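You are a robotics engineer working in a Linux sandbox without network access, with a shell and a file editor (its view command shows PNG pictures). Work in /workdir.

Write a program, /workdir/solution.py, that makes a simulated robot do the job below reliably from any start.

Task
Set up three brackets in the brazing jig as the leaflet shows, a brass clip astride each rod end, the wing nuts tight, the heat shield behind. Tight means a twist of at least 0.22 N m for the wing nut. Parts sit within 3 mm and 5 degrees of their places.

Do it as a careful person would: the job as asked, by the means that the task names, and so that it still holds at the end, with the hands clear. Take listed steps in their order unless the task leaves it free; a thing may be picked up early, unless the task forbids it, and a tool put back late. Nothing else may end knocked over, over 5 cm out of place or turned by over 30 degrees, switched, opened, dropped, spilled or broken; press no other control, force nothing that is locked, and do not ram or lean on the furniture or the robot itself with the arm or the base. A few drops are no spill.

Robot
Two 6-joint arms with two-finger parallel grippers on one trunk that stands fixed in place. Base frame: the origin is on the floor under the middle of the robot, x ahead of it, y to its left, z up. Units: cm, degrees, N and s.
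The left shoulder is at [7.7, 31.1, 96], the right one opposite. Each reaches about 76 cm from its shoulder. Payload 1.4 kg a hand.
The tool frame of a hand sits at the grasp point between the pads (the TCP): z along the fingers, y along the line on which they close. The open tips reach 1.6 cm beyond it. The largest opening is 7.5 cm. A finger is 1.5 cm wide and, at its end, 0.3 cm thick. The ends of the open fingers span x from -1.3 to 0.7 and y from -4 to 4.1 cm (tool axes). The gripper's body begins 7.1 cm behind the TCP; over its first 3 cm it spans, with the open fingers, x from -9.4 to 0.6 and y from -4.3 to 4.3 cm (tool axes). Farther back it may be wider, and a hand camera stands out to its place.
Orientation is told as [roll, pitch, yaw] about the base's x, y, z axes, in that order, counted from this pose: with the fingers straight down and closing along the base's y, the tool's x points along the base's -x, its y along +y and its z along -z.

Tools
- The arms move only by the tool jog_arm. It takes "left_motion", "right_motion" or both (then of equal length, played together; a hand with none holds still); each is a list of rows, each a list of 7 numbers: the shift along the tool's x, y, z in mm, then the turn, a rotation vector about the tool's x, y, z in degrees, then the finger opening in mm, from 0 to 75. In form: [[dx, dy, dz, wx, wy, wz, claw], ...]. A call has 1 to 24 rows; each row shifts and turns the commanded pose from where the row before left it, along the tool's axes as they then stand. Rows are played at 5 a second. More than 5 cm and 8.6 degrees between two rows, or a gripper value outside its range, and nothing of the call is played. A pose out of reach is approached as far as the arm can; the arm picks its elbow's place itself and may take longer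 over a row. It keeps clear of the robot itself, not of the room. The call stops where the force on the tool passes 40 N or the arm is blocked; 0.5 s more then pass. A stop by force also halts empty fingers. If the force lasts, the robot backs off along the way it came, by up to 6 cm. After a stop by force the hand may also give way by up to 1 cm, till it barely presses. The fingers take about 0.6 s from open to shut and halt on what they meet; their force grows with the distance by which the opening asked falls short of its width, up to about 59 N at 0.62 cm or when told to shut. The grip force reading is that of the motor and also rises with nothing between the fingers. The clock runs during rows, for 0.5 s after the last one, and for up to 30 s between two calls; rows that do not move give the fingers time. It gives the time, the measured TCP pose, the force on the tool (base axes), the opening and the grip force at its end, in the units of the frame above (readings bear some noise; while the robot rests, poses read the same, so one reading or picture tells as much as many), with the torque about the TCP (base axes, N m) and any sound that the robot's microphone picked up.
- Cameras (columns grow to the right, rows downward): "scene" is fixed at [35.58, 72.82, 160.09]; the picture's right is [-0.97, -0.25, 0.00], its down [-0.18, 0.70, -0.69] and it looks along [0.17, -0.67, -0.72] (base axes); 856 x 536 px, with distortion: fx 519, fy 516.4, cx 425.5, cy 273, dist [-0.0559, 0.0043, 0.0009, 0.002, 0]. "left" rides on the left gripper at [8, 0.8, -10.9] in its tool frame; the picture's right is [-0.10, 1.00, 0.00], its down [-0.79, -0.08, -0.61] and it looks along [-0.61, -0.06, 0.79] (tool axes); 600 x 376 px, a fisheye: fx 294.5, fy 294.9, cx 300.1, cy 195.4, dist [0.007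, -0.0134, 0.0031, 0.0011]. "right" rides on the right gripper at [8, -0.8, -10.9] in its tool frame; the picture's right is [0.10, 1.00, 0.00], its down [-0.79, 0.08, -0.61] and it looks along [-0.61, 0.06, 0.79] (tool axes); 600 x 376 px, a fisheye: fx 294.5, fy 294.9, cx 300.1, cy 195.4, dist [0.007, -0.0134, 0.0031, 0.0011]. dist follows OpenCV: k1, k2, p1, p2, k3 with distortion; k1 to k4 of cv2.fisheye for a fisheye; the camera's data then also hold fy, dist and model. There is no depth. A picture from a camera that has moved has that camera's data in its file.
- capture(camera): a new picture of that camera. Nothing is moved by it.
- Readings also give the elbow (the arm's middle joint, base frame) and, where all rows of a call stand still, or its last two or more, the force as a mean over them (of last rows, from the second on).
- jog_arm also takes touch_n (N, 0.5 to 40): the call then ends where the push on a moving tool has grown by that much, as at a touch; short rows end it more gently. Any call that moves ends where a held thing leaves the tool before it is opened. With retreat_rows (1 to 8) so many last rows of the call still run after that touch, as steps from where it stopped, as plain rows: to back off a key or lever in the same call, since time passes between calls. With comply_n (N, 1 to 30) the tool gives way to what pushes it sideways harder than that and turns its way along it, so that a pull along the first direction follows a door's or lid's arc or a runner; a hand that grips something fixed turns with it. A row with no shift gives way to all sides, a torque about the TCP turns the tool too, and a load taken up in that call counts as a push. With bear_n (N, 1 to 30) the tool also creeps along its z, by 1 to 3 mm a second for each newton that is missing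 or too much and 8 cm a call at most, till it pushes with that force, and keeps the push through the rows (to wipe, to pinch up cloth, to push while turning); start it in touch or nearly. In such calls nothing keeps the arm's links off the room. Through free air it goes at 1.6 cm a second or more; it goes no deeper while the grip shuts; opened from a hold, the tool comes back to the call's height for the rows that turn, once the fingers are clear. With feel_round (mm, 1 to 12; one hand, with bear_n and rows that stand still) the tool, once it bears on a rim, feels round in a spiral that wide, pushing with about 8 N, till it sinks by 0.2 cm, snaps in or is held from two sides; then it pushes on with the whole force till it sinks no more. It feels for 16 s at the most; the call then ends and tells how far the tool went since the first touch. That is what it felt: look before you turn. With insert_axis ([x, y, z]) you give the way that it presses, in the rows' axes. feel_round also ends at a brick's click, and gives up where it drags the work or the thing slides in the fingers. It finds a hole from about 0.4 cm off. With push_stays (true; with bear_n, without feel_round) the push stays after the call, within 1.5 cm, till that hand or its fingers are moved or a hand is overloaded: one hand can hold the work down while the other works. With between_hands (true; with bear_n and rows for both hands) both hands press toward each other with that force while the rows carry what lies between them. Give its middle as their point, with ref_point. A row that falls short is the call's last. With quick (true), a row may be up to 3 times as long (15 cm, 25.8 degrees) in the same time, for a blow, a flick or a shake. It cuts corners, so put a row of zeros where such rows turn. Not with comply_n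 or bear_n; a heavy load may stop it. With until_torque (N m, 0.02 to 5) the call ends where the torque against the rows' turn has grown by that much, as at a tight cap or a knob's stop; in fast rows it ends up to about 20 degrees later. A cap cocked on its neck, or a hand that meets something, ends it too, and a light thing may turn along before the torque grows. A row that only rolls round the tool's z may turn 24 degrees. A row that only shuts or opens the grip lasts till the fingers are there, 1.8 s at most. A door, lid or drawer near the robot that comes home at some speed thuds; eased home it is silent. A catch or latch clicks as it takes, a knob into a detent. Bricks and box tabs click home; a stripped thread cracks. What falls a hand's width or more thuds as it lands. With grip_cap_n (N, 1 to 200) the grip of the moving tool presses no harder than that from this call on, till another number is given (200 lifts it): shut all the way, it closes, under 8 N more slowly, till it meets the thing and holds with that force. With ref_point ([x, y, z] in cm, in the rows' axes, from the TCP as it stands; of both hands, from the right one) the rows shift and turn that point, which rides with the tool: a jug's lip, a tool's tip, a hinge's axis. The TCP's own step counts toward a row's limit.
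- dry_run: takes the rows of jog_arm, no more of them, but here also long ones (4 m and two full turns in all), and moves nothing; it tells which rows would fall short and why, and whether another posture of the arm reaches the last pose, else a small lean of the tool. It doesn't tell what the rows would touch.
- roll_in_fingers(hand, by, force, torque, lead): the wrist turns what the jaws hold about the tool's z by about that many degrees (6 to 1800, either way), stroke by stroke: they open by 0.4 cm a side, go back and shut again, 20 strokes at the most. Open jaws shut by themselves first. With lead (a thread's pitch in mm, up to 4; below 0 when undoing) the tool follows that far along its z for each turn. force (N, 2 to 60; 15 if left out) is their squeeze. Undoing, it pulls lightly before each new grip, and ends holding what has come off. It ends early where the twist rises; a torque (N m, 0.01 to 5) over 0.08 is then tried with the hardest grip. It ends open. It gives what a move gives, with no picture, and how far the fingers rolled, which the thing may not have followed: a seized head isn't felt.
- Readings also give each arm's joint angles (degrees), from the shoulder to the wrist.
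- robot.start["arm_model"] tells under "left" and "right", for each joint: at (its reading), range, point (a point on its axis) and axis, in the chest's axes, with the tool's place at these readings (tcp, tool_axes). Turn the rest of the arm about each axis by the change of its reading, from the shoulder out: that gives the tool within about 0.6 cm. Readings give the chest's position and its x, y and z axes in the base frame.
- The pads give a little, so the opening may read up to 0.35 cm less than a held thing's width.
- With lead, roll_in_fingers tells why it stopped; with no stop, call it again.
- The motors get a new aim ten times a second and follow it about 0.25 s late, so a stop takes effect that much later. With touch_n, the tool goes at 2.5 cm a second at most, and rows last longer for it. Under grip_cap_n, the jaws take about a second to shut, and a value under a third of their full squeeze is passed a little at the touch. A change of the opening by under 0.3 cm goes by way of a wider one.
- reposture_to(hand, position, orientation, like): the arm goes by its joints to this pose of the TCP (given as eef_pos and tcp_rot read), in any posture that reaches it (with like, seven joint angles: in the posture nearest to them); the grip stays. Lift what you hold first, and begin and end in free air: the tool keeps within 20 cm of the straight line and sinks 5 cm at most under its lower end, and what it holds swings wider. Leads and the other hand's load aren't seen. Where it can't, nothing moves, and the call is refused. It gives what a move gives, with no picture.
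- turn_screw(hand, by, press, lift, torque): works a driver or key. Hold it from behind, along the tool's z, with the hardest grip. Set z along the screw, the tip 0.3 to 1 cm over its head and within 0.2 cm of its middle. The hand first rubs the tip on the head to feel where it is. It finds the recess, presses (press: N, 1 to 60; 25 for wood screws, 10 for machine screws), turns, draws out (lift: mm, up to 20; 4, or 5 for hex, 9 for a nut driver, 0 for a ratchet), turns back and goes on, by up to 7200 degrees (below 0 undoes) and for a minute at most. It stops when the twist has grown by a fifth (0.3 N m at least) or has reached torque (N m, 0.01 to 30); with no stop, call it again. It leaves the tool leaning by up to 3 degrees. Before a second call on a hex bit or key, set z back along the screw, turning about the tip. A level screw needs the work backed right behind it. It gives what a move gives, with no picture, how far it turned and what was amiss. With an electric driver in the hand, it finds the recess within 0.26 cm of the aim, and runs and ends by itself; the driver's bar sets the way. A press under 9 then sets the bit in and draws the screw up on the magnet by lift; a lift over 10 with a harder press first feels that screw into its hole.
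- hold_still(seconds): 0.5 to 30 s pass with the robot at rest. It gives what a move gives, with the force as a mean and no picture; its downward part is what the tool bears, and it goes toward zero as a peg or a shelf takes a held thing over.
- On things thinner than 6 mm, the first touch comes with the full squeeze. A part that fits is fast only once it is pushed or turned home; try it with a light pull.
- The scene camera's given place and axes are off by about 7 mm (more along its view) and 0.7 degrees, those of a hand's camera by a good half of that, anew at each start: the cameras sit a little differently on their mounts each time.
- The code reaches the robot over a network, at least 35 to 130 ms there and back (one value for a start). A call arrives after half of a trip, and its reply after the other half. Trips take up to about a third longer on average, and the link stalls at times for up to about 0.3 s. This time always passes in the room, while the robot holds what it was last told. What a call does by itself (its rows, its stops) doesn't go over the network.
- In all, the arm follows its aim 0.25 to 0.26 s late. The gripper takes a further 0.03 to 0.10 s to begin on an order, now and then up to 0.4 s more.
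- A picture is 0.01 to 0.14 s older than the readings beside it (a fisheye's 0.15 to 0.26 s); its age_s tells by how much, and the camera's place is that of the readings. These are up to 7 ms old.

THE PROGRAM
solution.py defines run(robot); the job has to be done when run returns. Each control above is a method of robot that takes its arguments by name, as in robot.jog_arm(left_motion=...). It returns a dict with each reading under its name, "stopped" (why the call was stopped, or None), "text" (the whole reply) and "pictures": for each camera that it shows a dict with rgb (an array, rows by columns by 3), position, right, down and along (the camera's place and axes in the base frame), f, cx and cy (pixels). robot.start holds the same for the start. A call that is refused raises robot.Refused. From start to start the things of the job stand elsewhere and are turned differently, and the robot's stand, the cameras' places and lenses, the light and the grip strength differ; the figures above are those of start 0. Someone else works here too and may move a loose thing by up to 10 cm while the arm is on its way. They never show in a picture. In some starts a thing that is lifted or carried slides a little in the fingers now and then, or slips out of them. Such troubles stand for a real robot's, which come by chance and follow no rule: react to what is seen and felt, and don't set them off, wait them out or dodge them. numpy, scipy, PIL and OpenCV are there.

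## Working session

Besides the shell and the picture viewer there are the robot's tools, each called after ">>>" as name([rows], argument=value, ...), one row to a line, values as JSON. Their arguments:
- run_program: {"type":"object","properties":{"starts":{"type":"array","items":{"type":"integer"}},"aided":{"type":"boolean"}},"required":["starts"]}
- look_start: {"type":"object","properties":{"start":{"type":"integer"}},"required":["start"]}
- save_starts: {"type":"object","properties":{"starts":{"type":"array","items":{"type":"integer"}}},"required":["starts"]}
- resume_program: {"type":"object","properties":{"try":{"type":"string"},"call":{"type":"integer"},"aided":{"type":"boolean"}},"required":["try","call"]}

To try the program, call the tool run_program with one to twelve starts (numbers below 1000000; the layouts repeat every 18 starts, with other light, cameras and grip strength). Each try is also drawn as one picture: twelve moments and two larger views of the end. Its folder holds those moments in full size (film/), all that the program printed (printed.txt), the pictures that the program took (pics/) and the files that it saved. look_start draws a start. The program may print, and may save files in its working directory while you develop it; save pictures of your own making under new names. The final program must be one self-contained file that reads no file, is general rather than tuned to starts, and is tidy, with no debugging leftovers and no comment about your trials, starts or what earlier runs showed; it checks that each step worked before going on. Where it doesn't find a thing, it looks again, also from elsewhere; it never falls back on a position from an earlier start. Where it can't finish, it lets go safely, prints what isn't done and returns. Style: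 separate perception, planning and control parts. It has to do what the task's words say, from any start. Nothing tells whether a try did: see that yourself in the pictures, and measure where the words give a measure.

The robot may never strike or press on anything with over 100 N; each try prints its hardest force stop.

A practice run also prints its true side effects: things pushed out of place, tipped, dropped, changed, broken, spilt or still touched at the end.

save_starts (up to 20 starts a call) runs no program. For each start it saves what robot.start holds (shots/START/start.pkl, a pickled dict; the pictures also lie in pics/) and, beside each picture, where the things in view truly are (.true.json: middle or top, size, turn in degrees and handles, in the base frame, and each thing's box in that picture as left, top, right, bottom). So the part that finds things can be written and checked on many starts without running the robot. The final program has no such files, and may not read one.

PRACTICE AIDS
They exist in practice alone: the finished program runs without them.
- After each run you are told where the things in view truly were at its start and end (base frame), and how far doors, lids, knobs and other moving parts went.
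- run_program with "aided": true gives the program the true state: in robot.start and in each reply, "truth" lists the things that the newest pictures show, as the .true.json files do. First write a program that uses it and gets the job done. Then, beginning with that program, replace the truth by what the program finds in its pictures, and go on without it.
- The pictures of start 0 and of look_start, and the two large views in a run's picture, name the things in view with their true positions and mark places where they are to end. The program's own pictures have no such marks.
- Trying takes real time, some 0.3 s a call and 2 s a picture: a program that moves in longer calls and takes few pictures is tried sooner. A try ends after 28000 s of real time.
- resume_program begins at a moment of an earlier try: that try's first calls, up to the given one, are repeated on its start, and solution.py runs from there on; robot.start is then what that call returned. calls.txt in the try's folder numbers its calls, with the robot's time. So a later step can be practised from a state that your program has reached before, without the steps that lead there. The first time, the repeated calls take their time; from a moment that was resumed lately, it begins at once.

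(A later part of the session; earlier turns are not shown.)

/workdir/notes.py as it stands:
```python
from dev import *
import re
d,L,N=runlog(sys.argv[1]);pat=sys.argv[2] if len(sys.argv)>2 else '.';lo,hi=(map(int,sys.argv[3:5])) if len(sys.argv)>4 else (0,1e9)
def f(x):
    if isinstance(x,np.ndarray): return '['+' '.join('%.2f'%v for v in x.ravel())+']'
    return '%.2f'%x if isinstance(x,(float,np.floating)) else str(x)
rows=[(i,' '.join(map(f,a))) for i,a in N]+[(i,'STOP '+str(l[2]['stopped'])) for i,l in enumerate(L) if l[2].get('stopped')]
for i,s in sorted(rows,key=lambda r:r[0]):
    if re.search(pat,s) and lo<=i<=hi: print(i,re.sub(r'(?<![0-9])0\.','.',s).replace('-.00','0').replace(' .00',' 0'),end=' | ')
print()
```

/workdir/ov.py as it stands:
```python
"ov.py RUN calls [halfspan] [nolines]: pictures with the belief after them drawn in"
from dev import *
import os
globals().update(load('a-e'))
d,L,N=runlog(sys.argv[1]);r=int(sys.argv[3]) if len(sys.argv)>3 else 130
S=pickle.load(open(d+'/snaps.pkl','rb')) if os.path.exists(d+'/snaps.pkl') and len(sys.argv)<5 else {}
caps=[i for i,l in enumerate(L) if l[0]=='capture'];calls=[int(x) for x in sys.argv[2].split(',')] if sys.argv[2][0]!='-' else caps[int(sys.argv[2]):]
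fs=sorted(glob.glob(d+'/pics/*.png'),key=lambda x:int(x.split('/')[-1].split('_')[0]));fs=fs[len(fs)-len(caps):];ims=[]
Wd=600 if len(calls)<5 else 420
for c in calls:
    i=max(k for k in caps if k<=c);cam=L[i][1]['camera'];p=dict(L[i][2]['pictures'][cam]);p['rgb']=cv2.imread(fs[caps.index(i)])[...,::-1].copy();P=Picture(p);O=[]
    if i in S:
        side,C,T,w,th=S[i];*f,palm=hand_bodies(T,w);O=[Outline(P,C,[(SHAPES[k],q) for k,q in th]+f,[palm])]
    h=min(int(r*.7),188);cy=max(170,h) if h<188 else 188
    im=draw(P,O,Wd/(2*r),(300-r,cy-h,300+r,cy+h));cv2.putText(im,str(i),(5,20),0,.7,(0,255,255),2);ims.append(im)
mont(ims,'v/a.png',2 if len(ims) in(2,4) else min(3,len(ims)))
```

```bash
cd /workdir && python3 notes.py 039_start201 '^(leg|trouble|twist|stroke|nut|sits|STOP|resync|choose|down)' 769 862 | cut -c1-5000; python3 ov.py 039_start201 748,769,780,790,806,824,842,852,860 130
```

```text
774 down [.15 -.03 .09 -.05 -.32 -.23] | 774 twist 98 | 780 choose nut .81 .82 .01 | 780 sits nut [.00 .01 .08 .16 -.37 3.13] | 785 choose nut .76 .77 0 | 785 nut [.01 -.01 .72 -.01 -.22 163.95] .11 | 787 stroke 1.47 -91.82 .13 | 791 stroke 1.49 -92.54 .13 | 795 stroke 1.47 -92.43 .08 | 799 stroke 1.49 -92.45 .13 | 803 choose nut .73 .29 -.44 | 803 nut [.01 -.01 .53 -.17 .05 104.23] .19 | 805 stroke 2.37 -91.61 .09 | 809 stroke 3.74 -91.53 .13 | 813 stroke 1.47 -91.66 .12 | 817 stroke 1.47 -92.59 .12 | 821 choose nut .73 .72 -.01 | 821 nut [.00 0 .34 -.12 .13 105.73] .19 | 823 stroke 2.37 -92.01 .09 | 827 stroke 3.74 -91.17 .16 | 831 stroke 1.47 -92.07 .11 | 835 stroke 1.47 -92.79 .13 | 839 choose nut .80 .80 0 | 839 nut [0 0 .17 -.21 .23 105.20] .31 | 841 stroke 1.47 -93.35 .16 | 845 stroke 1.47 -92.55 .10 | 849 stroke 1.47 -93.75 .13 | 853 STOP stopped in row 5 (left hand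): the torque grew by the amount asked; the commanded pose is now the measured one | 854 stroke 1.47 10.04 -.01 | 855 STOP stopped in row 3 (left hand): the torque grew by the amount asked; the commanded pose is now the measured one | 856 stroke 1.47 8.40 .11 | 860 choose nut .65 .25 -.39 | 860 nut [.01 -.01 -.03 .42 -.05 26.33] .38 | 860 leg nut 1 right 6.66 [37.40 -38.52 75.92] 24.98 1.70 | 
```

View /workdir/v/a.png

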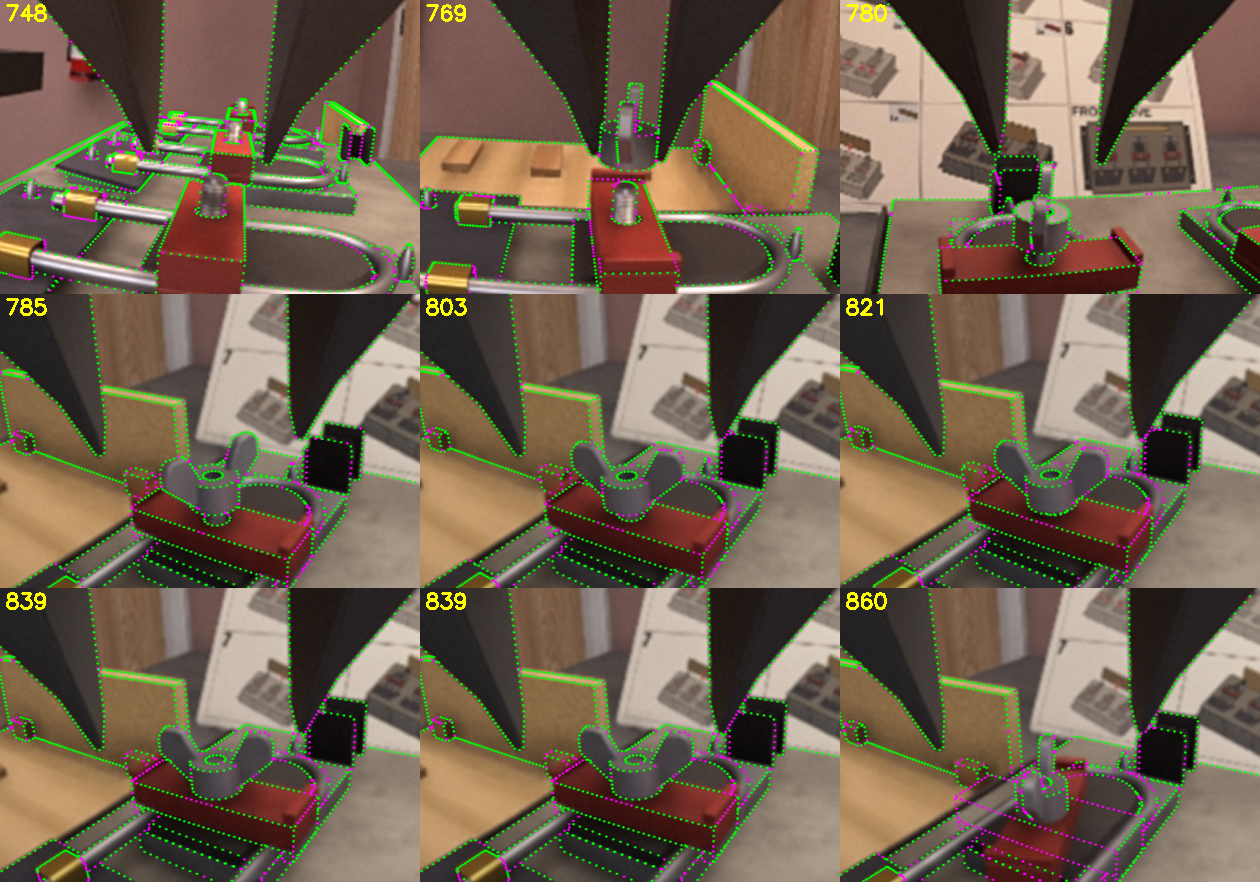

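```bash
cd /workdir && python3 notes.py 039_start201 '^(leg|trouble|grip|held|rolled|down|choose|sits|wider|other|STOP)' 551 612 | cut -c1-4000; cat src/b_models.py | sed -n 1,140p
```

```text
551 choose clip .90 .91 .02 | 551 sits clip [-.24 -.02 0 .02 0 -.69] | 551 leg strap 0 right 6.37 [43.60 -50.22 75.26] 36.39 6.38 | 561 grip strap 6.38 6.37 28.10 [-.07 .06 .01 -.23 -.21 -.39] | 564 held strap .90 [.63 0 1.91 .06 -144.75 .06] | 565 STOP stopped in row 12 (right hand): the held thing left the tool; the commanded pose is now the measured one | 566 trouble a strap slipped out of the fingers | 572 other strap .72 .80 7.95 | 572 leg strap 0 right 6.37 [39.92 -53.65 74.68] 37.60 6.38 | 583 grip strap 6.38 6.38 28.40 [-.12 .04 .03 .01 -1.30 .47] | 586 held strap .76 [.72 -.02 1.94 -170.91 .10 56.13] | 590 held strap .78 [.72 -.02 1.97 -170.75 .18 56.48] | 593 held strap .78 [.72 -.03 1.99 -170.73 .23 56.43] | 600 held strap .79 [.70 -.03 2.00 -170.79 .31 56.24] | 600 down [-.08 .06 .05 -.03 .55 -.43] | 605 choose strap .75 .77 .04 | 605 sits strap [-.08 .05 .03 -.05 .11 .37] | 605 leg strap 1 right 6.37 [50.77 -56.80 74.69] 31.49 6.38 | 


# =============================================================================
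# Models: the things of the job, the hand and the arm
# =============================================================================

TABLE = 74.0
BOARD = 74.9
JIG_TOP = 81.2
STATIONS = (11.5, 0.0, -11.5)
STUD_TOP = 3.7
FORK_X = 9.0
NEAREST = 17.0
TABLE_EDGE = -20.5
IN_HOLDERS = flat_pose(13.0, 0, 0)
PEDESTALS = (-11.45, -3.45, 4.6)
THREAD = 0.65


def ring(x, y, radius, z):
    return np.c_[arc(x, y, radius, count=17), np.full(17, z)]


def tube(a, b, radius):
    side = unit(np.cross(b - a, Z))
    section = arc(0, 0, radius, count=17)[:-1] @ np.array([side, Z])
    return np.r_[a + section, b + section]


def jig_shape():
    shape = Shape(0.3)
    shape.add(box((-10.78, 10.78), (-16.97, 16.97), (-0.8, 0)), keep=lambda a, b: min(a[2], b[2]) > -0.1)
    shape.add(box((-11.1, 11.1), (-17.5, 17.5), (TABLE - JIG_TOP, -0.8)), edges=False)
    shape.add(box((-10.5, 10.5), (-20.0, 20.0), (TABLE - JIG_TOP, TABLE - JIG_TOP + 0.6)), edges=False)
    for y in STATIONS:
        shape.add(box((-7.97, -4.4), (y - 2.97, y + 4.17), (0, 0.76)))
        shape.add(box((-1.55, 6.4), (y - 2.57, y + 2.57), (0, 0.98)))
        shape.add([(u, v, z) for radius, z in ((2.02, 0.98), (2.02, 1.35), (1.88, 1.51))
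                   for u, v in (*arc(3.02, y, radius, -90, 90, 13), (-1.55, y + radius), (-1.55, y - radius))], crease=60)
        shape.add(lathe(0, y, [(0.36, 1.51), (0.36, STUD_TOP - 0.08), (0.28, STUD_TOP)]), crease=80)
        for u, v, low, high in ((-7.38, 3.4, 0.76, 1.62), (-7.38, -0.8, 0.76, 1.62), (6.11, 0, 0.98, 2.1)):
            shape.add(lathe(u, y + v, [(0.27, low), (0.27, low + 0.58), (0.06, high)]), crease=80)
    for side in (1, -1):
        for face in (1, -1):
            shape.add([(FORK_X + face * x, side * y, z) for y in (9.42, 11.61)
                       for x, z in ((0.69, 0), (1.0, 0), (0.69, 2.1), (1.02, 2.74))], shade=-1, crease=170)
        shape.add(box((FORK_X - 1, FORK_X + 1), (side * 11.61, side * 11.84), (0, 1.93)), shade=-1, crease=170)
    return shape


def sheet_shape():
    shape = Shape().add(prism([(2.41, 4.9), (-2.41, 4.9), (-2.41, -3.16), (2.41, -4.93)], 0, 0.2), crease=170)
    return shape.mark(ring(-1.19, 3.47, 0.34, 0.2), Z).mark(ring(-1.19, -0.74, 0.34, 0.2), Z)


def rod_shape():
    shape = Shape()
    bend = np.c_[arc(3.13, 0, 2.42, -90, 90, 11), np.full(11, 0.3)]
    for end in bend[[0, -1]]:
        shape.add(tube(end - 8.95 * X, end, 0.3), keep=lambda a, b: min(a[0], b[0]) < 0, crease=170)
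    for a, b in zip(bend, bend[1:]):
        shape.add(tube(a, b, 0.3), keep=lambda p, q: np.linalg.norm(p - q) > 0.3, crease=170)
    return shape


def clip_shape():
    shape = Shape(0.1, brass=True)
    for side in (1, -1):
        shape.add(box((-0.6, 0.6), (side * 0.36, side * 0.5), (0, 0.68)), shade=1, crease=170)
    top = [(x, side * y, z) for x in (-0.6, 0.6) for side in (1, -1) for y, z in ((0.5, 0.68), (0.465, 0.78), (0.38, 0.82))]
    return shape.add(top, shade=1, crease=170)


def strap_shape():
    shape = Shape(0.2).add(box((-1, 1), (-3.19, 3.19), (0.39, 1.38)),
                           keep=lambda a, b: max(a[2], b[2]) > 1 or abs(a[1] - b[1]) > 1)
    for side in (1, -1):
        shape.add(box((-1, 1), (side * 2.82, side * 3.19), (0, 0.39)), keep=lambda a, b: min(a[2], b[2]) < 0.1)
    return shape.mark(ring(0, 0, 0.46, 1.38), Z).mark(ring(0, 0, 0.46, 0.39), -Z)


def nut_shape():
    shape = Shape(0.15).add(lathe(0, 0, [(0.85, 0), (0.85, 1.03)])).mark(ring(0, 0, 0.34, 1.03), Z)
    wing = ((0.75, 0.1), (1.91, 1.19), (1.91, 1.76), (1.73, 2.04), (1.1, 2.04), (0.57, 1.03))
    for side in (1, -1):
        shape.add([(side * x, y, z) for y in (-0.19, 0.19) for x, z in wing], crease=170)
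    return shape


def board_shape(blocks, plain=()):
    shape = Shape(0.5).add(box((-16, 16), (-12, 12), (-0.8, 0)))
    for index, (xs, ys, height) in enumerate([*blocks, *plain]):
        shape.add(box(xs, ys, (0, height)), edges=index < len(blocks))
    return shape


def finger_shape(side):
    """One finger, with its pad in the plane y = 0 of the tool frame."""
    tip = box((-0.79, 0.58), (0.06 * side, 0.3 * side), (1.6,))
    knee, root = ([(far, 0.06 * side, z), (near, 0.06 * side, z), (near, thick * side, z), (far / 2, thick * side * 0.55, z)]
                  for far, near, thick, z in ((-2.7, 0.67, 0.77, -1.29), (-4.54, 0.7, 2.0, -4.3)))
    shape = Shape(0.2)
    for points in (np.r_[tip, knee], np.r_[knee, root]):
        shape.add(points, shade=-1, keep=lambda a, b: abs(a[2] - b[2]) > 0.01 or a[2] > 1, crease=170)
    return shape.add(np.r_[root, box((-7.5, 0.8), (0, 3.0 * side), (-7.1,))], edges=False)


SHAPES = {
    "jig": jig_shape(), "sheet": sheet_shape(), "rod": rod_shape(), "clip": clip_shape(),
    "strap": strap_shape(), "nut": nut_shape(),
    "shield": Shape(0.4).add(box((-0.6, 0.6), (-11.5, 11.5), (0, 7.6))),
    "sheet board": board_shape([((13 + face * 0.65, 13 + face * 1.68), (y - 1.12, y + 1.12), 1.83)
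                                for face in (1, -1) for y in (8, -8)],
                               [((x - 1.24, x + 1.24), (2.2, 8.9), 0.9) for x in PEDESTALS]),
    "rod board": board_shape([((x - 0.48, x + 0.48), (-11.4, 11.4), 1.0) for x in (11.15, 2.5)]),
}
# Per part: how many, the period of its turn about the upright, and the ways in which it can lie.
UPRIGHT = np.eye(3)
KINDS = {
    "sheet": (3, 360, [UPRIGHT, rot(X, 180)]),
    "rod": (3, 360, [UPRIGHT]),
    "clip": (6, 180, [UPRIGHT, rot(X, 90), rot(Y, 90), rot(X, 180)]),
    "strap": (3, 180, [UPRIGHT, rot(Y, 90), rot(Y, 180)]),
    "nut": (3, 180, [UPRIGHT, rot(X, 180), rot(X, 110)]),
    "shield": (1, 180, [UPRIGHT, rot(Y, 90)]),
}
WEIGHTS = {"sheet": 0.4, "rod": 0.3, "clip": 0.0, "strap": 0.45, "nut": 0.1, "shield": 1.2}
# How far a part can shift and turn on its seat.
PLAY = {"sheet": ((0.05, 0.05, 0.02), (0.2, 0.2, 1.2)), "rod": ((0.08, 0.08, 0.02), (0.2, 0.2, 1.0)),
        "clip": ((0.3, 0.04, 0.02), (1.0, 1.0, 2.5)), "strap": ((0.06, 0.06, 0.03), (0.3, 0.3, 3.0)),
        "nut": ((0.04, 0.04, 0.15), (1.0, 1.0, 8.0)), "shield": ((0.06, 0.08, 0.02), (0.1, 1.5, 0.3))}
FINGERS = {side: finger_shape(side) for side in (1, -1)}
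PAD = np.array([(0.58, 0, 1.6), (-0.79, 0, 1.6), (-4.54, 0, -4.3), (0.7, 0, -4.3)])
PALM = Shape().add(box((-9.4, 0.9), (-4.6, 4.6), (-16.0, -6.6)), edges=False)


def pad_inset(points):
    """How far points of the tool frame lie inside the outline of the pads."""
    sides = unit(np.cross(Y, np.roll(PAD, -1, 0) - PAD))
    sides *= np.sign(((PAD.mean(0) - PAD) * sides).sum(1))[:, None]
```

```bash
cd /workdir && cat src/c_vision.py; sed -n 1,182p src/d_belief.py
```

```text
# =============================================================================
# Perception: pictures, and fitting the edges of known shapes to them
# =============================================================================

class Picture:
    """One camera picture with its lens."""

    DIRECTIONS = 8
    SATURATION = 3.0

    def __init__(self, data):
        self.rgb = np.asarray(data["rgb"], np.float32)
        self.focal = np.array([data["f"], data.get("fy", data["f"])], float)
        self.centre = np.array([data["cx"], data["cy"]], float)
        self.dist = np.asarray(data.get("dist", np.zeros(5)), float)
        self.fisheye = data.get("model") == "fisheye"
        axes = Rotation.from_matrix(np.array([data["right"], data["down"], data["along"]], float).T)
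        self.told = pose(data["position"], axes.as_matrix())
        self.size = np.array(self.rgb.shape[1::-1])
        self.rgb *= 170.0 / max(float(np.percentile(self.rgb.max(2), 90)), 30.0)
        self.colours = cv2.GaussianBlur(self.rgb, (0, 0), 0.6)
        grey = self.colours.mean(2, keepdims=True)
        self.show(grey + self.SATURATION * cv2.GaussianBlur(self.colours - grey, (0, 0), 0.5), 1)

    def show(self, smooth, mask):
        self.smooth, self.mask, self._ridges, self._brass = smooth, mask, {}, None
        self.slopes = [mask * cv2.Sobel(smooth, cv2.CV_32F, *order, scale=0.125) for order in ((1, 0), (0, 1))]
        return self

    @property
    def brass(self):
        """The picture in shades of grey that are light where there is little blue, as on brass."""
        if self._brass is None:
            _, green, blue = cv2.split(self.colours)
            yellow = np.maximum((green - blue) / (np.minimum(green + blue, 220) + 25), 0)
            shades = 60 + 300 * yellow
            self._brass = copy.copy(self).show(cv2.merge([shades] * 3), self.mask)
        return self._brass

    def pixels(self, points):
        """Where points of the camera's frame show."""
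        x, y, z = np.moveaxis(points, -1, 0)
        k = self.dist.tolist()
        if self.fisheye:
            radius = np.maximum(np.hypot(x, y), 1e-9)
            angle = np.arctan2(radius, z)
            a = angle * angle
            scale = angle * (1 + a * (k[0] + a * (k[1] + a * (k[2] + a * k[3])))) / radius
            return np.stack([x * scale, y * scale], -1) * self.focal + self.centre
        x, y = x / np.maximum(z, 1e-3), y / np.maximum(z, 1e-3)
        a = np.minimum(x * x + y * y, 2.0)
        scale = 1 + a * (k[0] + a * (k[1] + a * k[4]))
        return np.stack([x * scale + 2 * k[2] * x * y + k[3] * (a + 2 * x * x),
                         y * scale + 2 * k[3] * x * y + k[2] * (a + 2 * y * y)], -1) * self.focal + self.centre

    def covers(self, pixels, margin=3.0):
        inside = ((pixels > margin) & (pixels < self.size - 1 - margin)).all(-1)
        if self.fisheye:
            inside &= np.linalg.norm(pixels - self.centre, axis=-1) < 1.0 * self.focal[0] - margin
        return inside

    @staticmethod
    def sample(image, pixels):
        maps = pixels.astype(np.float32)
        return cv2.remap(image, maps[..., 0], maps[..., 1], cv2.INTER_LINEAR, borderMode=cv2.BORDER_REPLICATE)

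    def without(self, strokes):
        """The picture with its edges wiped out along some strokes (pairs of pixels)."""
        mask = np.ones(self.rgb.shape[:2], np.uint8)
        cv2.polylines(mask, list(np.rint(strokes).astype(np.int32)), False, 0, 3)
        return copy.copy(self).show(self.smooth, mask[..., None])

    def ridges(self, blur):
        """For each of some directions, how much of an edge across it lies near each pixel."""
        if not self._ridges:
            light = cv2.GaussianBlur(self.smooth.mean(2), (0, 0), 2.0) + 40.0
            gx, gy = self.slopes
            xx, xy, yy = (cv2.transform(a * b, np.ones((1, 3))) for a, b in ((gx, gx), (gx, gy), (gy, gy)))
            blind = ~self.covers(np.moveaxis(np.indices(self.size[::-1])[::-1], 0, -1))
            self._ridges[0] = []
            for angle in np.arange(self.DIRECTIONS) * math.pi / self.DIRECTIONS:
                c, s = math.cos(angle), math.sin(angle)
                across = np.maximum(c * c * xx + 2 * c * s * xy + s * s * yy, 0)
                edge = np.maximum(np.sqrt(across) - 1.5 * np.sqrt(np.maximum(xx + yy - across, 0)), 0) / light
                edge = edge / (edge + 0.06)
                edge[blind] = 0
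                self._ridges[0].append(edge - 0.7 * cv2.blur(edge, (25, 25)))
        if blur not in self._ridges:
            self._ridges[blur] = np.array([cv2.GaussianBlur(edge, (0, 0), blur) for edge in self._ridges[0]])
        return self._ridges[blur]


class Outline:
    """The edge points of some bodies that a picture should show.

    bodies and screens list (shape, pose) in a frame of the caller's choice, and camera is the
    camera's pose in that frame. Screens only hide things; share tells how much of the outline is
    in view. A step is a shift of the bodies and a turn about the middle of the points.
    """

    MODEL_ERROR = 0.03

    def __init__(self, picture, camera, bodies, screens=()):
        self.picture, self.view = picture.brass if bodies[0][0].brass else picture, inverse(camera)
        eye = camera[:3, 3]
        columns = []
        for shape, where in bodies:
            points, tangents, one, two, sharp, shade, length = shape.samples
            own_eye = carry(inverse(where), eye)
            to_eye = unit(own_eye - points)
            faces = np.c_[(one * to_eye).sum(1), (two * to_eye).sum(1)]
            rim = (faces > 0).sum(1) == 1
            seen = rim | (sharp & (faces.min(1) > 0.08))
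            outward = unit(np.cross(tangents, to_eye))
            outward *= np.sign((outward * (one + two)).sum(1))[:, None]
            if shape.brass:
                seen[seen] = ~shape.hides(own_eye, (points + 0.09 * outward - 3 * to_eye)[seen], 0.0)
            turn = where[:3, :3].T
            columns.append((carry(where, points[seen]), tangents[seen] @ turn, outward[seen] @ turn,
                            (shade * rim)[seen], length[seen]))
        columns = [np.concatenate(column) for column in zip(*columns)]
        ahead = carry(self.view, columns[0])
        keep = np.flatnonzero(picture.covers(picture.pixels(ahead)) & (ahead[:, 2] > 1))
        shares = [len(keep) / len(ahead)]
        for group, slack in ((bodies, 0.03), (screens, -0.05)):
            before = max(len(keep), 1)
            for shape, where in group:
                back = inverse(where)
                keep = keep[~shape.hides(carry(back, eye), carry(back, columns[0][keep]), slack)]
            shares.append(len(keep) / before)
        self.share = shares[0] * shares[2]
        self.points, self.tangents, self.outward, self.shade, self.lengths = (column[keep] for column in columns)
        self.middle = self.points.mean(0) if len(keep) else np.zeros(3)
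        self.place(np.zeros(6))

    def motion(self, step):
        """A step as a change of pose."""
        return pose(self.middle) @ step_pose(step) @ pose(-self.middle)

    def place(self, step):
        """Find the points' pixels and normals after a step, and how a further step moves them."""
        view = self.view @ self.motion(step)
        ahead = carry(view, self.points)
        self.pixels = self.picture.pixels(ahead)
        slopes = (self.picture.pixels(ahead[:, None] + 0.01 * view[:3, :3].T) - self.pixels[:, None]) / 0.01
        along, out = (np.einsum("nk,nkp->np", vectors, slopes) for vectors in (self.tangents, self.outward))
        self.normals = unit(along)[:, ::-1] * (1, -1)
        self.normals *= np.where((self.normals * out).sum(1) < 0, -1, 1)[:, None]
        self.strokes = self.pixels[:, None] + (along * self.lengths[:, None])[:, None] * [[-0.5], [0.5]]
        self.weights = np.minimum(np.linalg.norm(along, axis=1) * self.lengths / 4.0, 1.0)
        self.size = self.weights.sum()
        self.slack = np.hypot(1.0, self.MODEL_ERROR * self.picture.focal[0] / np.linalg.norm(ahead, axis=1))
        pull = np.einsum("nkp,np->nk", slopes, self.normals / self.slack[:, None])
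        self.rows = np.c_[pull, np.radians(np.cross(self.points - self.middle, pull))]

    def measure(self, span):
        """How far along its normal each point finds an edge (in units of its slack), and how clear that is (0 to 1)."""
        picture = self.picture
        steps = np.arange(-math.ceil(span) - 1, math.ceil(span) + 1.1, 0.5)
        spots = self.pixels[:, None] + steps[:, None] * (self.normals * self.slack[:, None])[:, None]
        gx, gy = (picture.sample(s, spots) for s in picture.slopes)
        nx, ny = self.normals[:, 0, None, None], self.normals[:, 1, None, None]
        across, along = gx * nx + gy * ny, gy * nx - gx * ny
        strength = np.linalg.norm(across, axis=2)
        light = picture.sample(picture.smooth, spots).mean(2) + 40.0
        clear = np.maximum(strength - np.linalg.norm(along, axis=2), 0) / light
        clear[across.sum(2) * self.shade[:, None] > 0] = 0
        clear = clear / (clear + 0.05)
        peak = (strength[:, 1:-1] >= strength[:, :-2]) & (strength[:, 1:-1] > strength[:, 2:])
        merit = peak * clear[:, 1:-1] * np.exp(-0.5 * (steps[1:-1] / (0.6 * span)) ** 2)
        rows, best = np.arange(len(spots)), merit.argmax(1) + 1
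        before, at, after = (strength[rows, best + k] for k in (-1, 0, 1))
        offsets = steps[best] + 0.25 * np.clip((before - after) / np.minimum(before - 2 * at + after, -1e-6), -1, 1)
        return offsets, clear[rows, best] * (merit.max(1) > 0)

    def support(self):
        """For each point, how well the picture bears it out (0 to 1)."""
        offsets, clear = self.measure(2.5)
        return np.minimum(clear / 0.5, 1) * np.exp(-0.5 * offsets ** 2)

    def match(self, steps, blur, most=100):
        """How well the picture's edges match after each of many steps, or of many plain shifts."""
        picture, turn = self.picture, self.view[:3, :3]
        chosen = np.searchsorted(np.cumsum(self.weights) / self.size, (np.arange(most) + 0.5) / most)
        angles = np.arctan2(self.normals[chosen, 1], self.normals[chosen, 0])
        layers = np.round(angles / math.pi * picture.DIRECTIONS).astype(int) % picture.DIRECTIONS
        arms = (self.points[chosen] - self.middle).astype(np.float32)
        maps, scores = picture.ridges(blur), []
        for part in np.array_split(steps, 1 + len(steps) // 1000):
            turns = turn @ Rotation.from_rotvec(part[:, 3:], degrees=True).as_matrix() if part.shape[1] > 3 else turn[None]
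            points = arms @ turns.transpose(0, 2, 1).astype(np.float32)
            points = points + carry(self.view, self.middle + part[:, :3]).astype(np.float32)[:, None]
            spots = np.clip(np.rint(picture.pixels(points)), 0, picture.size - 1).astype(int)
            scores.append(maps[layers, spots[..., 1], spots[..., 0]].mean(1))
        return np.concatenate(scores)

    def guesses(self, spread, count):
        """Some distinct steps that match well, given the covariance of the step."""
        moves = np.sqrt(self.weights / self.size)[:, None] * self.rows
        metric = moves.T @ moves
        doubt = math.sqrt(np.trace(metric @ spread))
        if doubt < 1.0 or not count:
            return []
        blurs = (4.0, 4.0, 2.0, 2.0, 1.0) if doubt > 6 and self.size > 40 else (2.0, 2.0, 1.0, 1.0)
        random = np.random.default_rng(0)
        normal = random.normal(size=(int(np.clip(60 * doubt ** 2, 300, 5000)), 6))
        steps = 1.3 * normal @ np.linalg.cholesky(spread + 1e-9 * np.eye(6)).T
        scores = self.match(steps, blurs[0], 60) - 0.001 * (normal ** 2).sum(1)
        # What is still in doubt once the outline is placed to within a few pixels.
        rest = spread - spread @ np.linalg.solve(metric @ spread + (2 * blurs[0]) ** 2 * np.eye(6), metric @ spread)
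        found = []
        for _ in range(count if doubt > 3 else 1):
            step, cloud = steps[scores.argmax()], (rest + rest.T) / 2
            scores[np.einsum("ni,ij,nj->n", steps - step, metric, steps - step) < (2 * blurs[0]) ** 2] = -np.inf
            for blur in blurs:
                tries = np.r_[[step], random.multivariate_normal(step, cloud, 200)]
                best = tries[np.argsort(-self.match(tries, blur, 80))[:16]]
                step, cloud = best.mean(0), 0.8 * np.cov(best.T) + 0.2 * cloud
            found.append(step)
        return found


class Fit:
    """Where a picture shows some bodies that were expected, within a covariance, at their given poses.

    motion takes them from there to where they are seen. information and pull tell, for steps
    about the anchor, how firmly the picture holds them there and which way it still draws them.
    merit is about the share of the outline that is borne out; evidence also grows with its length.
    """

    EDGE_NOISE = 0.6
    MODEL_NOISE = 0.02
    SIZE_NOISE = 0.03
    BRASS_SIZE_NOISE = 0.15

    def __init__(self, picture, camera, bodies, screens, spread, motion):
        back = inverse(motion)
        self.outline = outline = Outline(picture, back @ camera, bodies, [(s, back @ w) for s, w in screens])
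        self.merit = self.evidence = 0.0
        if outline.size < 4:
            return
        self.anchor = pose(outline.middle)
        to_anchor = adjoint(inverse(self.anchor))
        spread = to_anchor @ spread @ to_anchor.T
        expected, step = pose_step(inverse(self.anchor) @ back @ self.anchor), np.zeros(6)
        for span in (4.0, 3.0, 3.0, 2.0, 2.0):
            offsets, clear = outline.measure(span)
            weights = outline.weights * clear / (1 + (offsets / (0.3 * span)) ** 2) ** 2 / self.EDGE_NOISE ** 2
            held = outline.rows.T @ (outline.rows * weights[:, None])
            pull = outline.rows.T @ (weights * offsets) + held @ step
            strain = np.linalg.solve(np.eye(6) + held @ spread, pull - held @ expected)
            step = expected + spread @ strain
            outline.place(step)
        extent = math.sqrt(((outline.points - outline.middle) ** 2).sum(1).mean())
        # How large a body looks tells little of how far away it is.
        size_noise = self.BRASS_SIZE_NOISE if bodies[0][0].brass else self.SIZE_NOISE
        depth = np.r_[outline.middle - (back @ camera)[:3, 3], 0, 0, 0] * size_noise / extent
        floor = spread_of(self.MODEL_NOISE, math.degrees(self.MODEL_NOISE / extent)) + np.outer(depth, depth)
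        soften = np.linalg.inv(np.eye(6) + held @ floor)
        self.motion = motion @ outline.motion(step)
        self.information, self.pull = soften @ held, soften @ (pull - held @ step)
        self.merit = float(outline.support() @ outline.weights / outline.size - 0.004 * strain @ spread @ strain)
        self.evidence = outline.size * max(self.merit - 0.25, 1e-3)

    def outweighs(self, other, margin):
        """Whether this fit is better than another, and not merely by hiding the edges that do not match."""
        return self.merit > other.merit and self.evidence > other.evidence + margin * other.outline.size


def best_fit(picture, camera, bodies, screens, spread, guesses=3, possible=None):
    """The best Fit, of a possible motion, from the expected pose and some guesses; None if too little is in view."""
    outline = Outline(picture, camera, bodies, screens)
    if outline.size < 6:
        return None
    to_middle = adjoint(pose(-outline.middle))
    steps = [np.zeros(6)] + outline.guesses(to_middle @ spread @ to_middle.T, guesses)
    fits = [Fit(picture, camera, bodies, screens, spread, outline.motion(step)) for step in steps]
    fits = [fit for fit in fits if fit.evidence and (possible is None or possible(fit.motion))]
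    return max(fits, key=lambda fit: fit.evidence, default=None)


# =============================================================================
# Perception: one Kalman filter over the errors of the arms, the cameras and the things
# =============================================================================

class Belief:
    """The joint covariance of the errors of all frames."""

    def __init__(self):
        self.frames = []
        self.cov = np.zeros((0, 0))

    def join(self, frame):
        self.frames.append(frame)
        self.cov = np.pad(self.cov, (0, 6))
        return slice(len(self.cov) - 6, len(self.cov))

    def learn(self, frame, anchor, observer, seen, information, pull=np.zeros(6)):
        """Take in that an anchor on a frame has the pose seen in the frame of an observer."""
        total = np.zeros(len(self.cov))
        for _ in range(3):
            back = inverse(frame.pose @ anchor)
            rows = adjoint(back) @ (frame.twists() - observer.twists())
            gain = np.linalg.solve(np.eye(6) + rows @ self.cov @ rows.T @ information, rows @ self.cov).T
            miss = pose_step(back @ observer.pose @ seen)
            change = gain @ (information @ (miss + rows @ total) + pull) - total
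            total += change
            for other in self.frames:
                other.correct(change[other.span])
            if np.abs(change).max() < 0.3:
                break
        self.cov -= gain @ information @ rows @ self.cov
        self.cov = (self.cov + self.cov.T) / 2


class Frame:
    """An uncertain pose in a parent frame; its error is a step in its own axes."""

    def __init__(self, belief, parent, local, spread):
        self.belief, self.parent, self.local = belief, parent, local
        self.span = belief.join(self)
        belief.cov[self.span, self.span] = spread

    @property
    def pose(self):
        return self.local if self.parent is None else self.parent.pose @ self.local

    def correct(self, step):
        if step.any():
            self.local = self.local @ step_pose(step)

    def own_twists(self):
        return adjoint(self.pose)

    def twists(self):
        """How each error of the belief moves this frame, as a step in the base frame."""
        rows = np.zeros((6, len(self.belief.cov))) if self.parent is None else self.parent.twists()
        rows[:, self.span] = self.own_twists()
        return rows

    def spread(self, observer):
        """The covariance of this frame's pose against another's, in its own axes."""
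        rows = adjoint(inverse(self.pose)) @ (self.twists() - observer.twists())
        return rows @ self.belief.cov @ rows.T

    def loosen(self, spread, axes=None, keep=1.0):
        """Allow for a chance motion, given about a pose of the base frame; keep is what stays of the old error."""
        to_own = np.eye(6) if axes is None else adjoint(inverse(self.pose) @ axes)
        self.belief.cov[self.span] *= keep
        self.belief.cov[:, self.span] *= keep
        self.belief.cov[self.span, self.span] += to_own @ spread @ to_own.T

    def turn_axes(self, turn):
        """Give the frame other axes."""
        rows, cov = adjoint(inverse(turn)), self.belief.cov
        cov[self.span] = rows @ cov[self.span]
        cov[:, self.span] = cov[:, self.span] @ rows.T
        self.local = self.local @ turn

    def restart(self, where, spread):
        """Forget what was known of the frame, and take it to be at a pose of the base frame."""
        self.local = inverse(self.parent.pose) @ where
        self.loosen(spread, keep=0.0)

    def attach(self, parent):
        """Ride on another frame from now on."""
        rows, cov = adjoint(inverse(self.pose)) @ (self.twists() - parent.twists()), self.belief.cov
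        cov[self.span] = rows @ cov
        cov[:, self.span] = cov @ rows.T
        self.local, self.parent = inverse(parent.pose) @ self.pose, parent

    def pin(self, where, spread, observer, axes=None):
        """Take in that the frame is at a pose, within a covariance about some axes, against an observer."""
        axes = where if axes is None else axes
        self.belief.learn(self, inverse(where) @ axes, observer, inverse(observer.pose) @ axes, np.linalg.inv(spread))


class Joints(Frame):
    """The tool as the joint readings give it; its errors are the offsets of those readings."""

    def __init__(self, belief, base):
        super().__init__(belief, base, None, np.diag([0.5, 0.7, 0.7, 3.5, 3.5, 3.5]) ** 2)
        self.offsets = np.zeros(6)
        self.move_to(np.zeros(6))

    def move_to(self, readings):
        self.readings = readings
        self.local = tool_pose(readings + self.offsets)

    def correct(self, step):
        self.offsets = self.offsets + step
        self.move_to(self.readings)

    def own_twists(self):
        return adjoint(self.parent.pose) @ joint_twists(self.readings + self.offsets)


class Thing(Frame):
    """A part or a fixture."""

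    def __init__(self, belief, parent, kind, local, spread):
        super().__init__(belief, parent, local, spread)
        self.kind, self.shape = kind, SHAPES[kind]
        self.seat, self.merits, self.failures, self.revised = None, [], 0, False

    @property
    def centre(self):
        return carry(self.pose, self.shape.middle)

    @property
    def merit(self):
        """How well the pictures have borne it out."""
        return float(np.mean(self.merits[-3:])) if self.merits else 1.0

    @property
    def body(self):
        return self.shape, self.pose


class Hand:
    """What is believed of one arm: where its tool and camera truly are at given readings."""

    PLAY = spread_of(0.08, 0.22)
    BEND = spread_of(0.3, 0.7)
    UPRIGHT = solve_joints(pose((42.0, 0.0, -6.0), DOWN))[0]

    def __init__(self, belief, floor, side, start):
        self.side = side
        self.base = Frame(belief, floor, pose(SHOULDERS[side]), spread_of((1.5, 1.5, 1.0), (0.4, 0.4, 0.8)))
        self.joints = Joints(belief, self.base)
        self.tool = Frame(belief, self.joints, np.eye(4), self.PLAY)
        # With the fingers straight down, the place of the tool is read to within some millimetres.
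        self.joints.move_to(self.UPRIGHT)
        self.joints.pin(self.joints.pose, spread_of(0.35, 1000.0), floor)
        self.take(start)
        mount = inverse(self.tool.pose) @ Picture(start["pictures"][side]).told
        self.camera = Frame(belief, self.tool, mount, spread_of(0.45, 0.45))

    def take(self, reply):
        """Take the readings of a reply. The play of the joints changes as they move."""
        turn = Rotation.from_euler("xyz", reply[self.side + "_tcp_rot"], degrees=True).as_matrix() @ DOWN
        readings = solve_joints(pose(reply[self.side + "_eef_pos"] - SHOULDERS[self.side], turn))[0]
        moved = np.linalg.norm(readings - self.joints.readings)
        keep = math.exp(-moved / 15.0 - min(moved, 0.5) / 10.0)
        self.tool.local = step_pose(keep * pose_step(self.tool.local))
        self.tool.loosen((1 - keep ** 2) * self.PLAY, keep=keep)
        self.joints.move_to(readings)
        self.opening = reply[self.side + "_gripper_width"]

    def tool_at(self, readings):
        return self.base.pose @ tool_pose(readings + self.joints.offsets) @ self.tool.local

    def readings_for(self, tools):
        """The readings at which the tool truly has a pose (or many), and the room left to the arm's limits.

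        The controller holds the readings to those limits, and the arm's own stops hold the true joints.
        """
        joints, slack = solve_joints(inverse(self.base.pose) @ tools @ inverse(self.tool.local))
        readings = joints - self.joints.offsets
        true_room = room_to_limits(*solve_joints(pose(-SHOULDERS[self.side]) @ tools), 2.0)
        return readings, np.minimum(room_to_limits(readings, slack), true_room)
```

```bash
cd /workdir && python3 notes.py 039_start204 '^(leg|trouble|grip|wider|other|STOP|sits strap)' 547 640 | cut -c1-2500; python3 notes.py 039_start204 '^(leg|trouble|grip|wider|other|STOP|sits strap)' 715 860 | cut -c1-3000; python3 ov.py 039_start204 578,582,585,588,591,594,597,758,827 250
```

```text
547 leg clip 1 right 10.48 [50.86 -4.61 82.63] 19.95 1.00 | 557 grip clip 1.00 .96 36.90 [-.03 -.01 .11 .11 -.69 .07] | 576 leg strap 0 left 6.55 [39.43 -16.79 74.69] 50.29 6.38 | 582 other strap .39 .52 151.64 | 582 trouble a strap is not where it was seen | 591 wider strap .51 .70 [.20 .02 .10 .94 -7.87 .31] | 591 other strap .70 .45 30.07 | 591 leg strap 0 left 6.62 [39.66 -16.96 74.73] 51.38 6.38 | 597 other strap .40 .53 178.56 | 597 trouble a strap is not where it was seen | 606 wider strap .55 .70 [.19 .02 .10 .81 -7.49 .32] | 606 other strap .70 .46 13.75 | 606 leg strap 0 left 6.59 [39.69 -16.94 74.73] 51.29 6.38 | 612 other strap .41 .35 77.74 | 612 trouble a strap is not where it was seen | 621 wider strap .50 .71 [.21 .03 .10 .79 -8.14 .38] | 621 other strap .71 .44 30.04 | 621 leg strap 0 left 6.65 [39.73 -16.94 74.73] 46.62 6.38 | 627 other strap .40 .48 101.82 | 627 trouble a strap is not where it was seen | 636 wider strap .52 .71 [.24 .03 .08 .87 -9.15 -.03] | 636 other strap .71 .45 30.19 | 636 leg strap 0 left 6.72 [39.73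 -16.93 74.72] 46.85 6.38 | 
717 other strap .34 .48 179.27 | 717 trouble a strap is not where it was seen | 726 wider strap .51 .71 [.20 .04 .11 1.02 -8.15 -.12] | 726 other strap .71 .46 29.91 | 726 leg strap 1 right 6.47 [48.50 -20.07 75.60] 44.92 6.38 | 735 grip strap 6.38 6.34 40.10 [-.05 .03 .02 .17 .43 .07] | 755 sits strap [.03 -.05 .01 .03 -.14 -.10] | 755 leg strap 2 right 6.34 [39.90 -16.93 74.73] 42.05 6.38 | 758 other strap .45 .57 177.35 | 758 trouble a strap is not where it was seen | 764 wider strap .51 .68 [.22 .02 .10 .91 -8.27 .17] | 764 other strap .68 .44 13.47 | 764 leg strap 2 right 6.34 [39.93 -16.93 74.73] 40.97 6.38 | 767 other strap .44 .52 176.82 | 767 trouble a strap is not where it was seen | 773 wider strap .49 .68 [.24 0 .10 .83 -9.43 .23] | 773 other strap .68 .45 29.94 | 773 leg strap 2 right 6.34 [39.94 -16.93 74.73] 41.55 6.38 | 776 other strap .45 .47 172.51 | 776 trouble a strap is not where it was seen | 782 wider strap .51 .71 [.21 .02 .09 .89 -8.92 .51] | 782 other strap .71 .45 30.06 | 782 leg strap 2 right 6.34 [39.95 -16.92 74.72] 41.84 6.38 | 785 other strap .47 .47 73.21 | 785 trouble a strap is not where it was seen | 791 wider strap .51 .68 [.22 -.01 .09 .84 -8.74 -.26] | 791 other strap .68 .45 29.77 | 791 leg strap 2 right 6.34 [39.97 -16.92 74.72] 41.55 6.38 | 794 other strap .48 .47 172.41 | 794 trouble a strap is not where it was seen | 800 wider strap .52 .68 [.18 -.06 .10 -1.30 -7.92 .50] | 800 other strap .68 .45 29.39 | 800 leg strap 2 right 6.33 [40.00 -16.95 74.73] 36.54 6.38 | 803 other strap .44 .52 178.84 | 803 trouble a strap is not where it was seen | 809 wider strap .51 .70 [.19 .01 .10 .79 -8.05 .30] | 809 other strap .70 .44 29.73 | 809 leg strap 2 right 6.34 [40.03 -16.92 74.73] 41.60 6.38 | 812 other strap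 .46 .51 177.13 | 812 trouble a strap is not where it was seen | 824 wider strap .51 .70 [.17 .08 .10 .69 -7.41 .17] | 824 other strap .70 .45 29.63 | 824 leg strap 2 right 6.37 [40.04 -16.94 74.72] 46.25 6.38 | 827 other strap .43 .77 17.30 | 827 trouble a strap lies otherwise than it seemed | 827 leg strap 2 right 8.02 [40.19 -16.87 75.12] 56.43 6.38 | 836 grip strap 6.38 6.37 35.60 [.06 -.07 .09 .30 .28 -.47] | 
```

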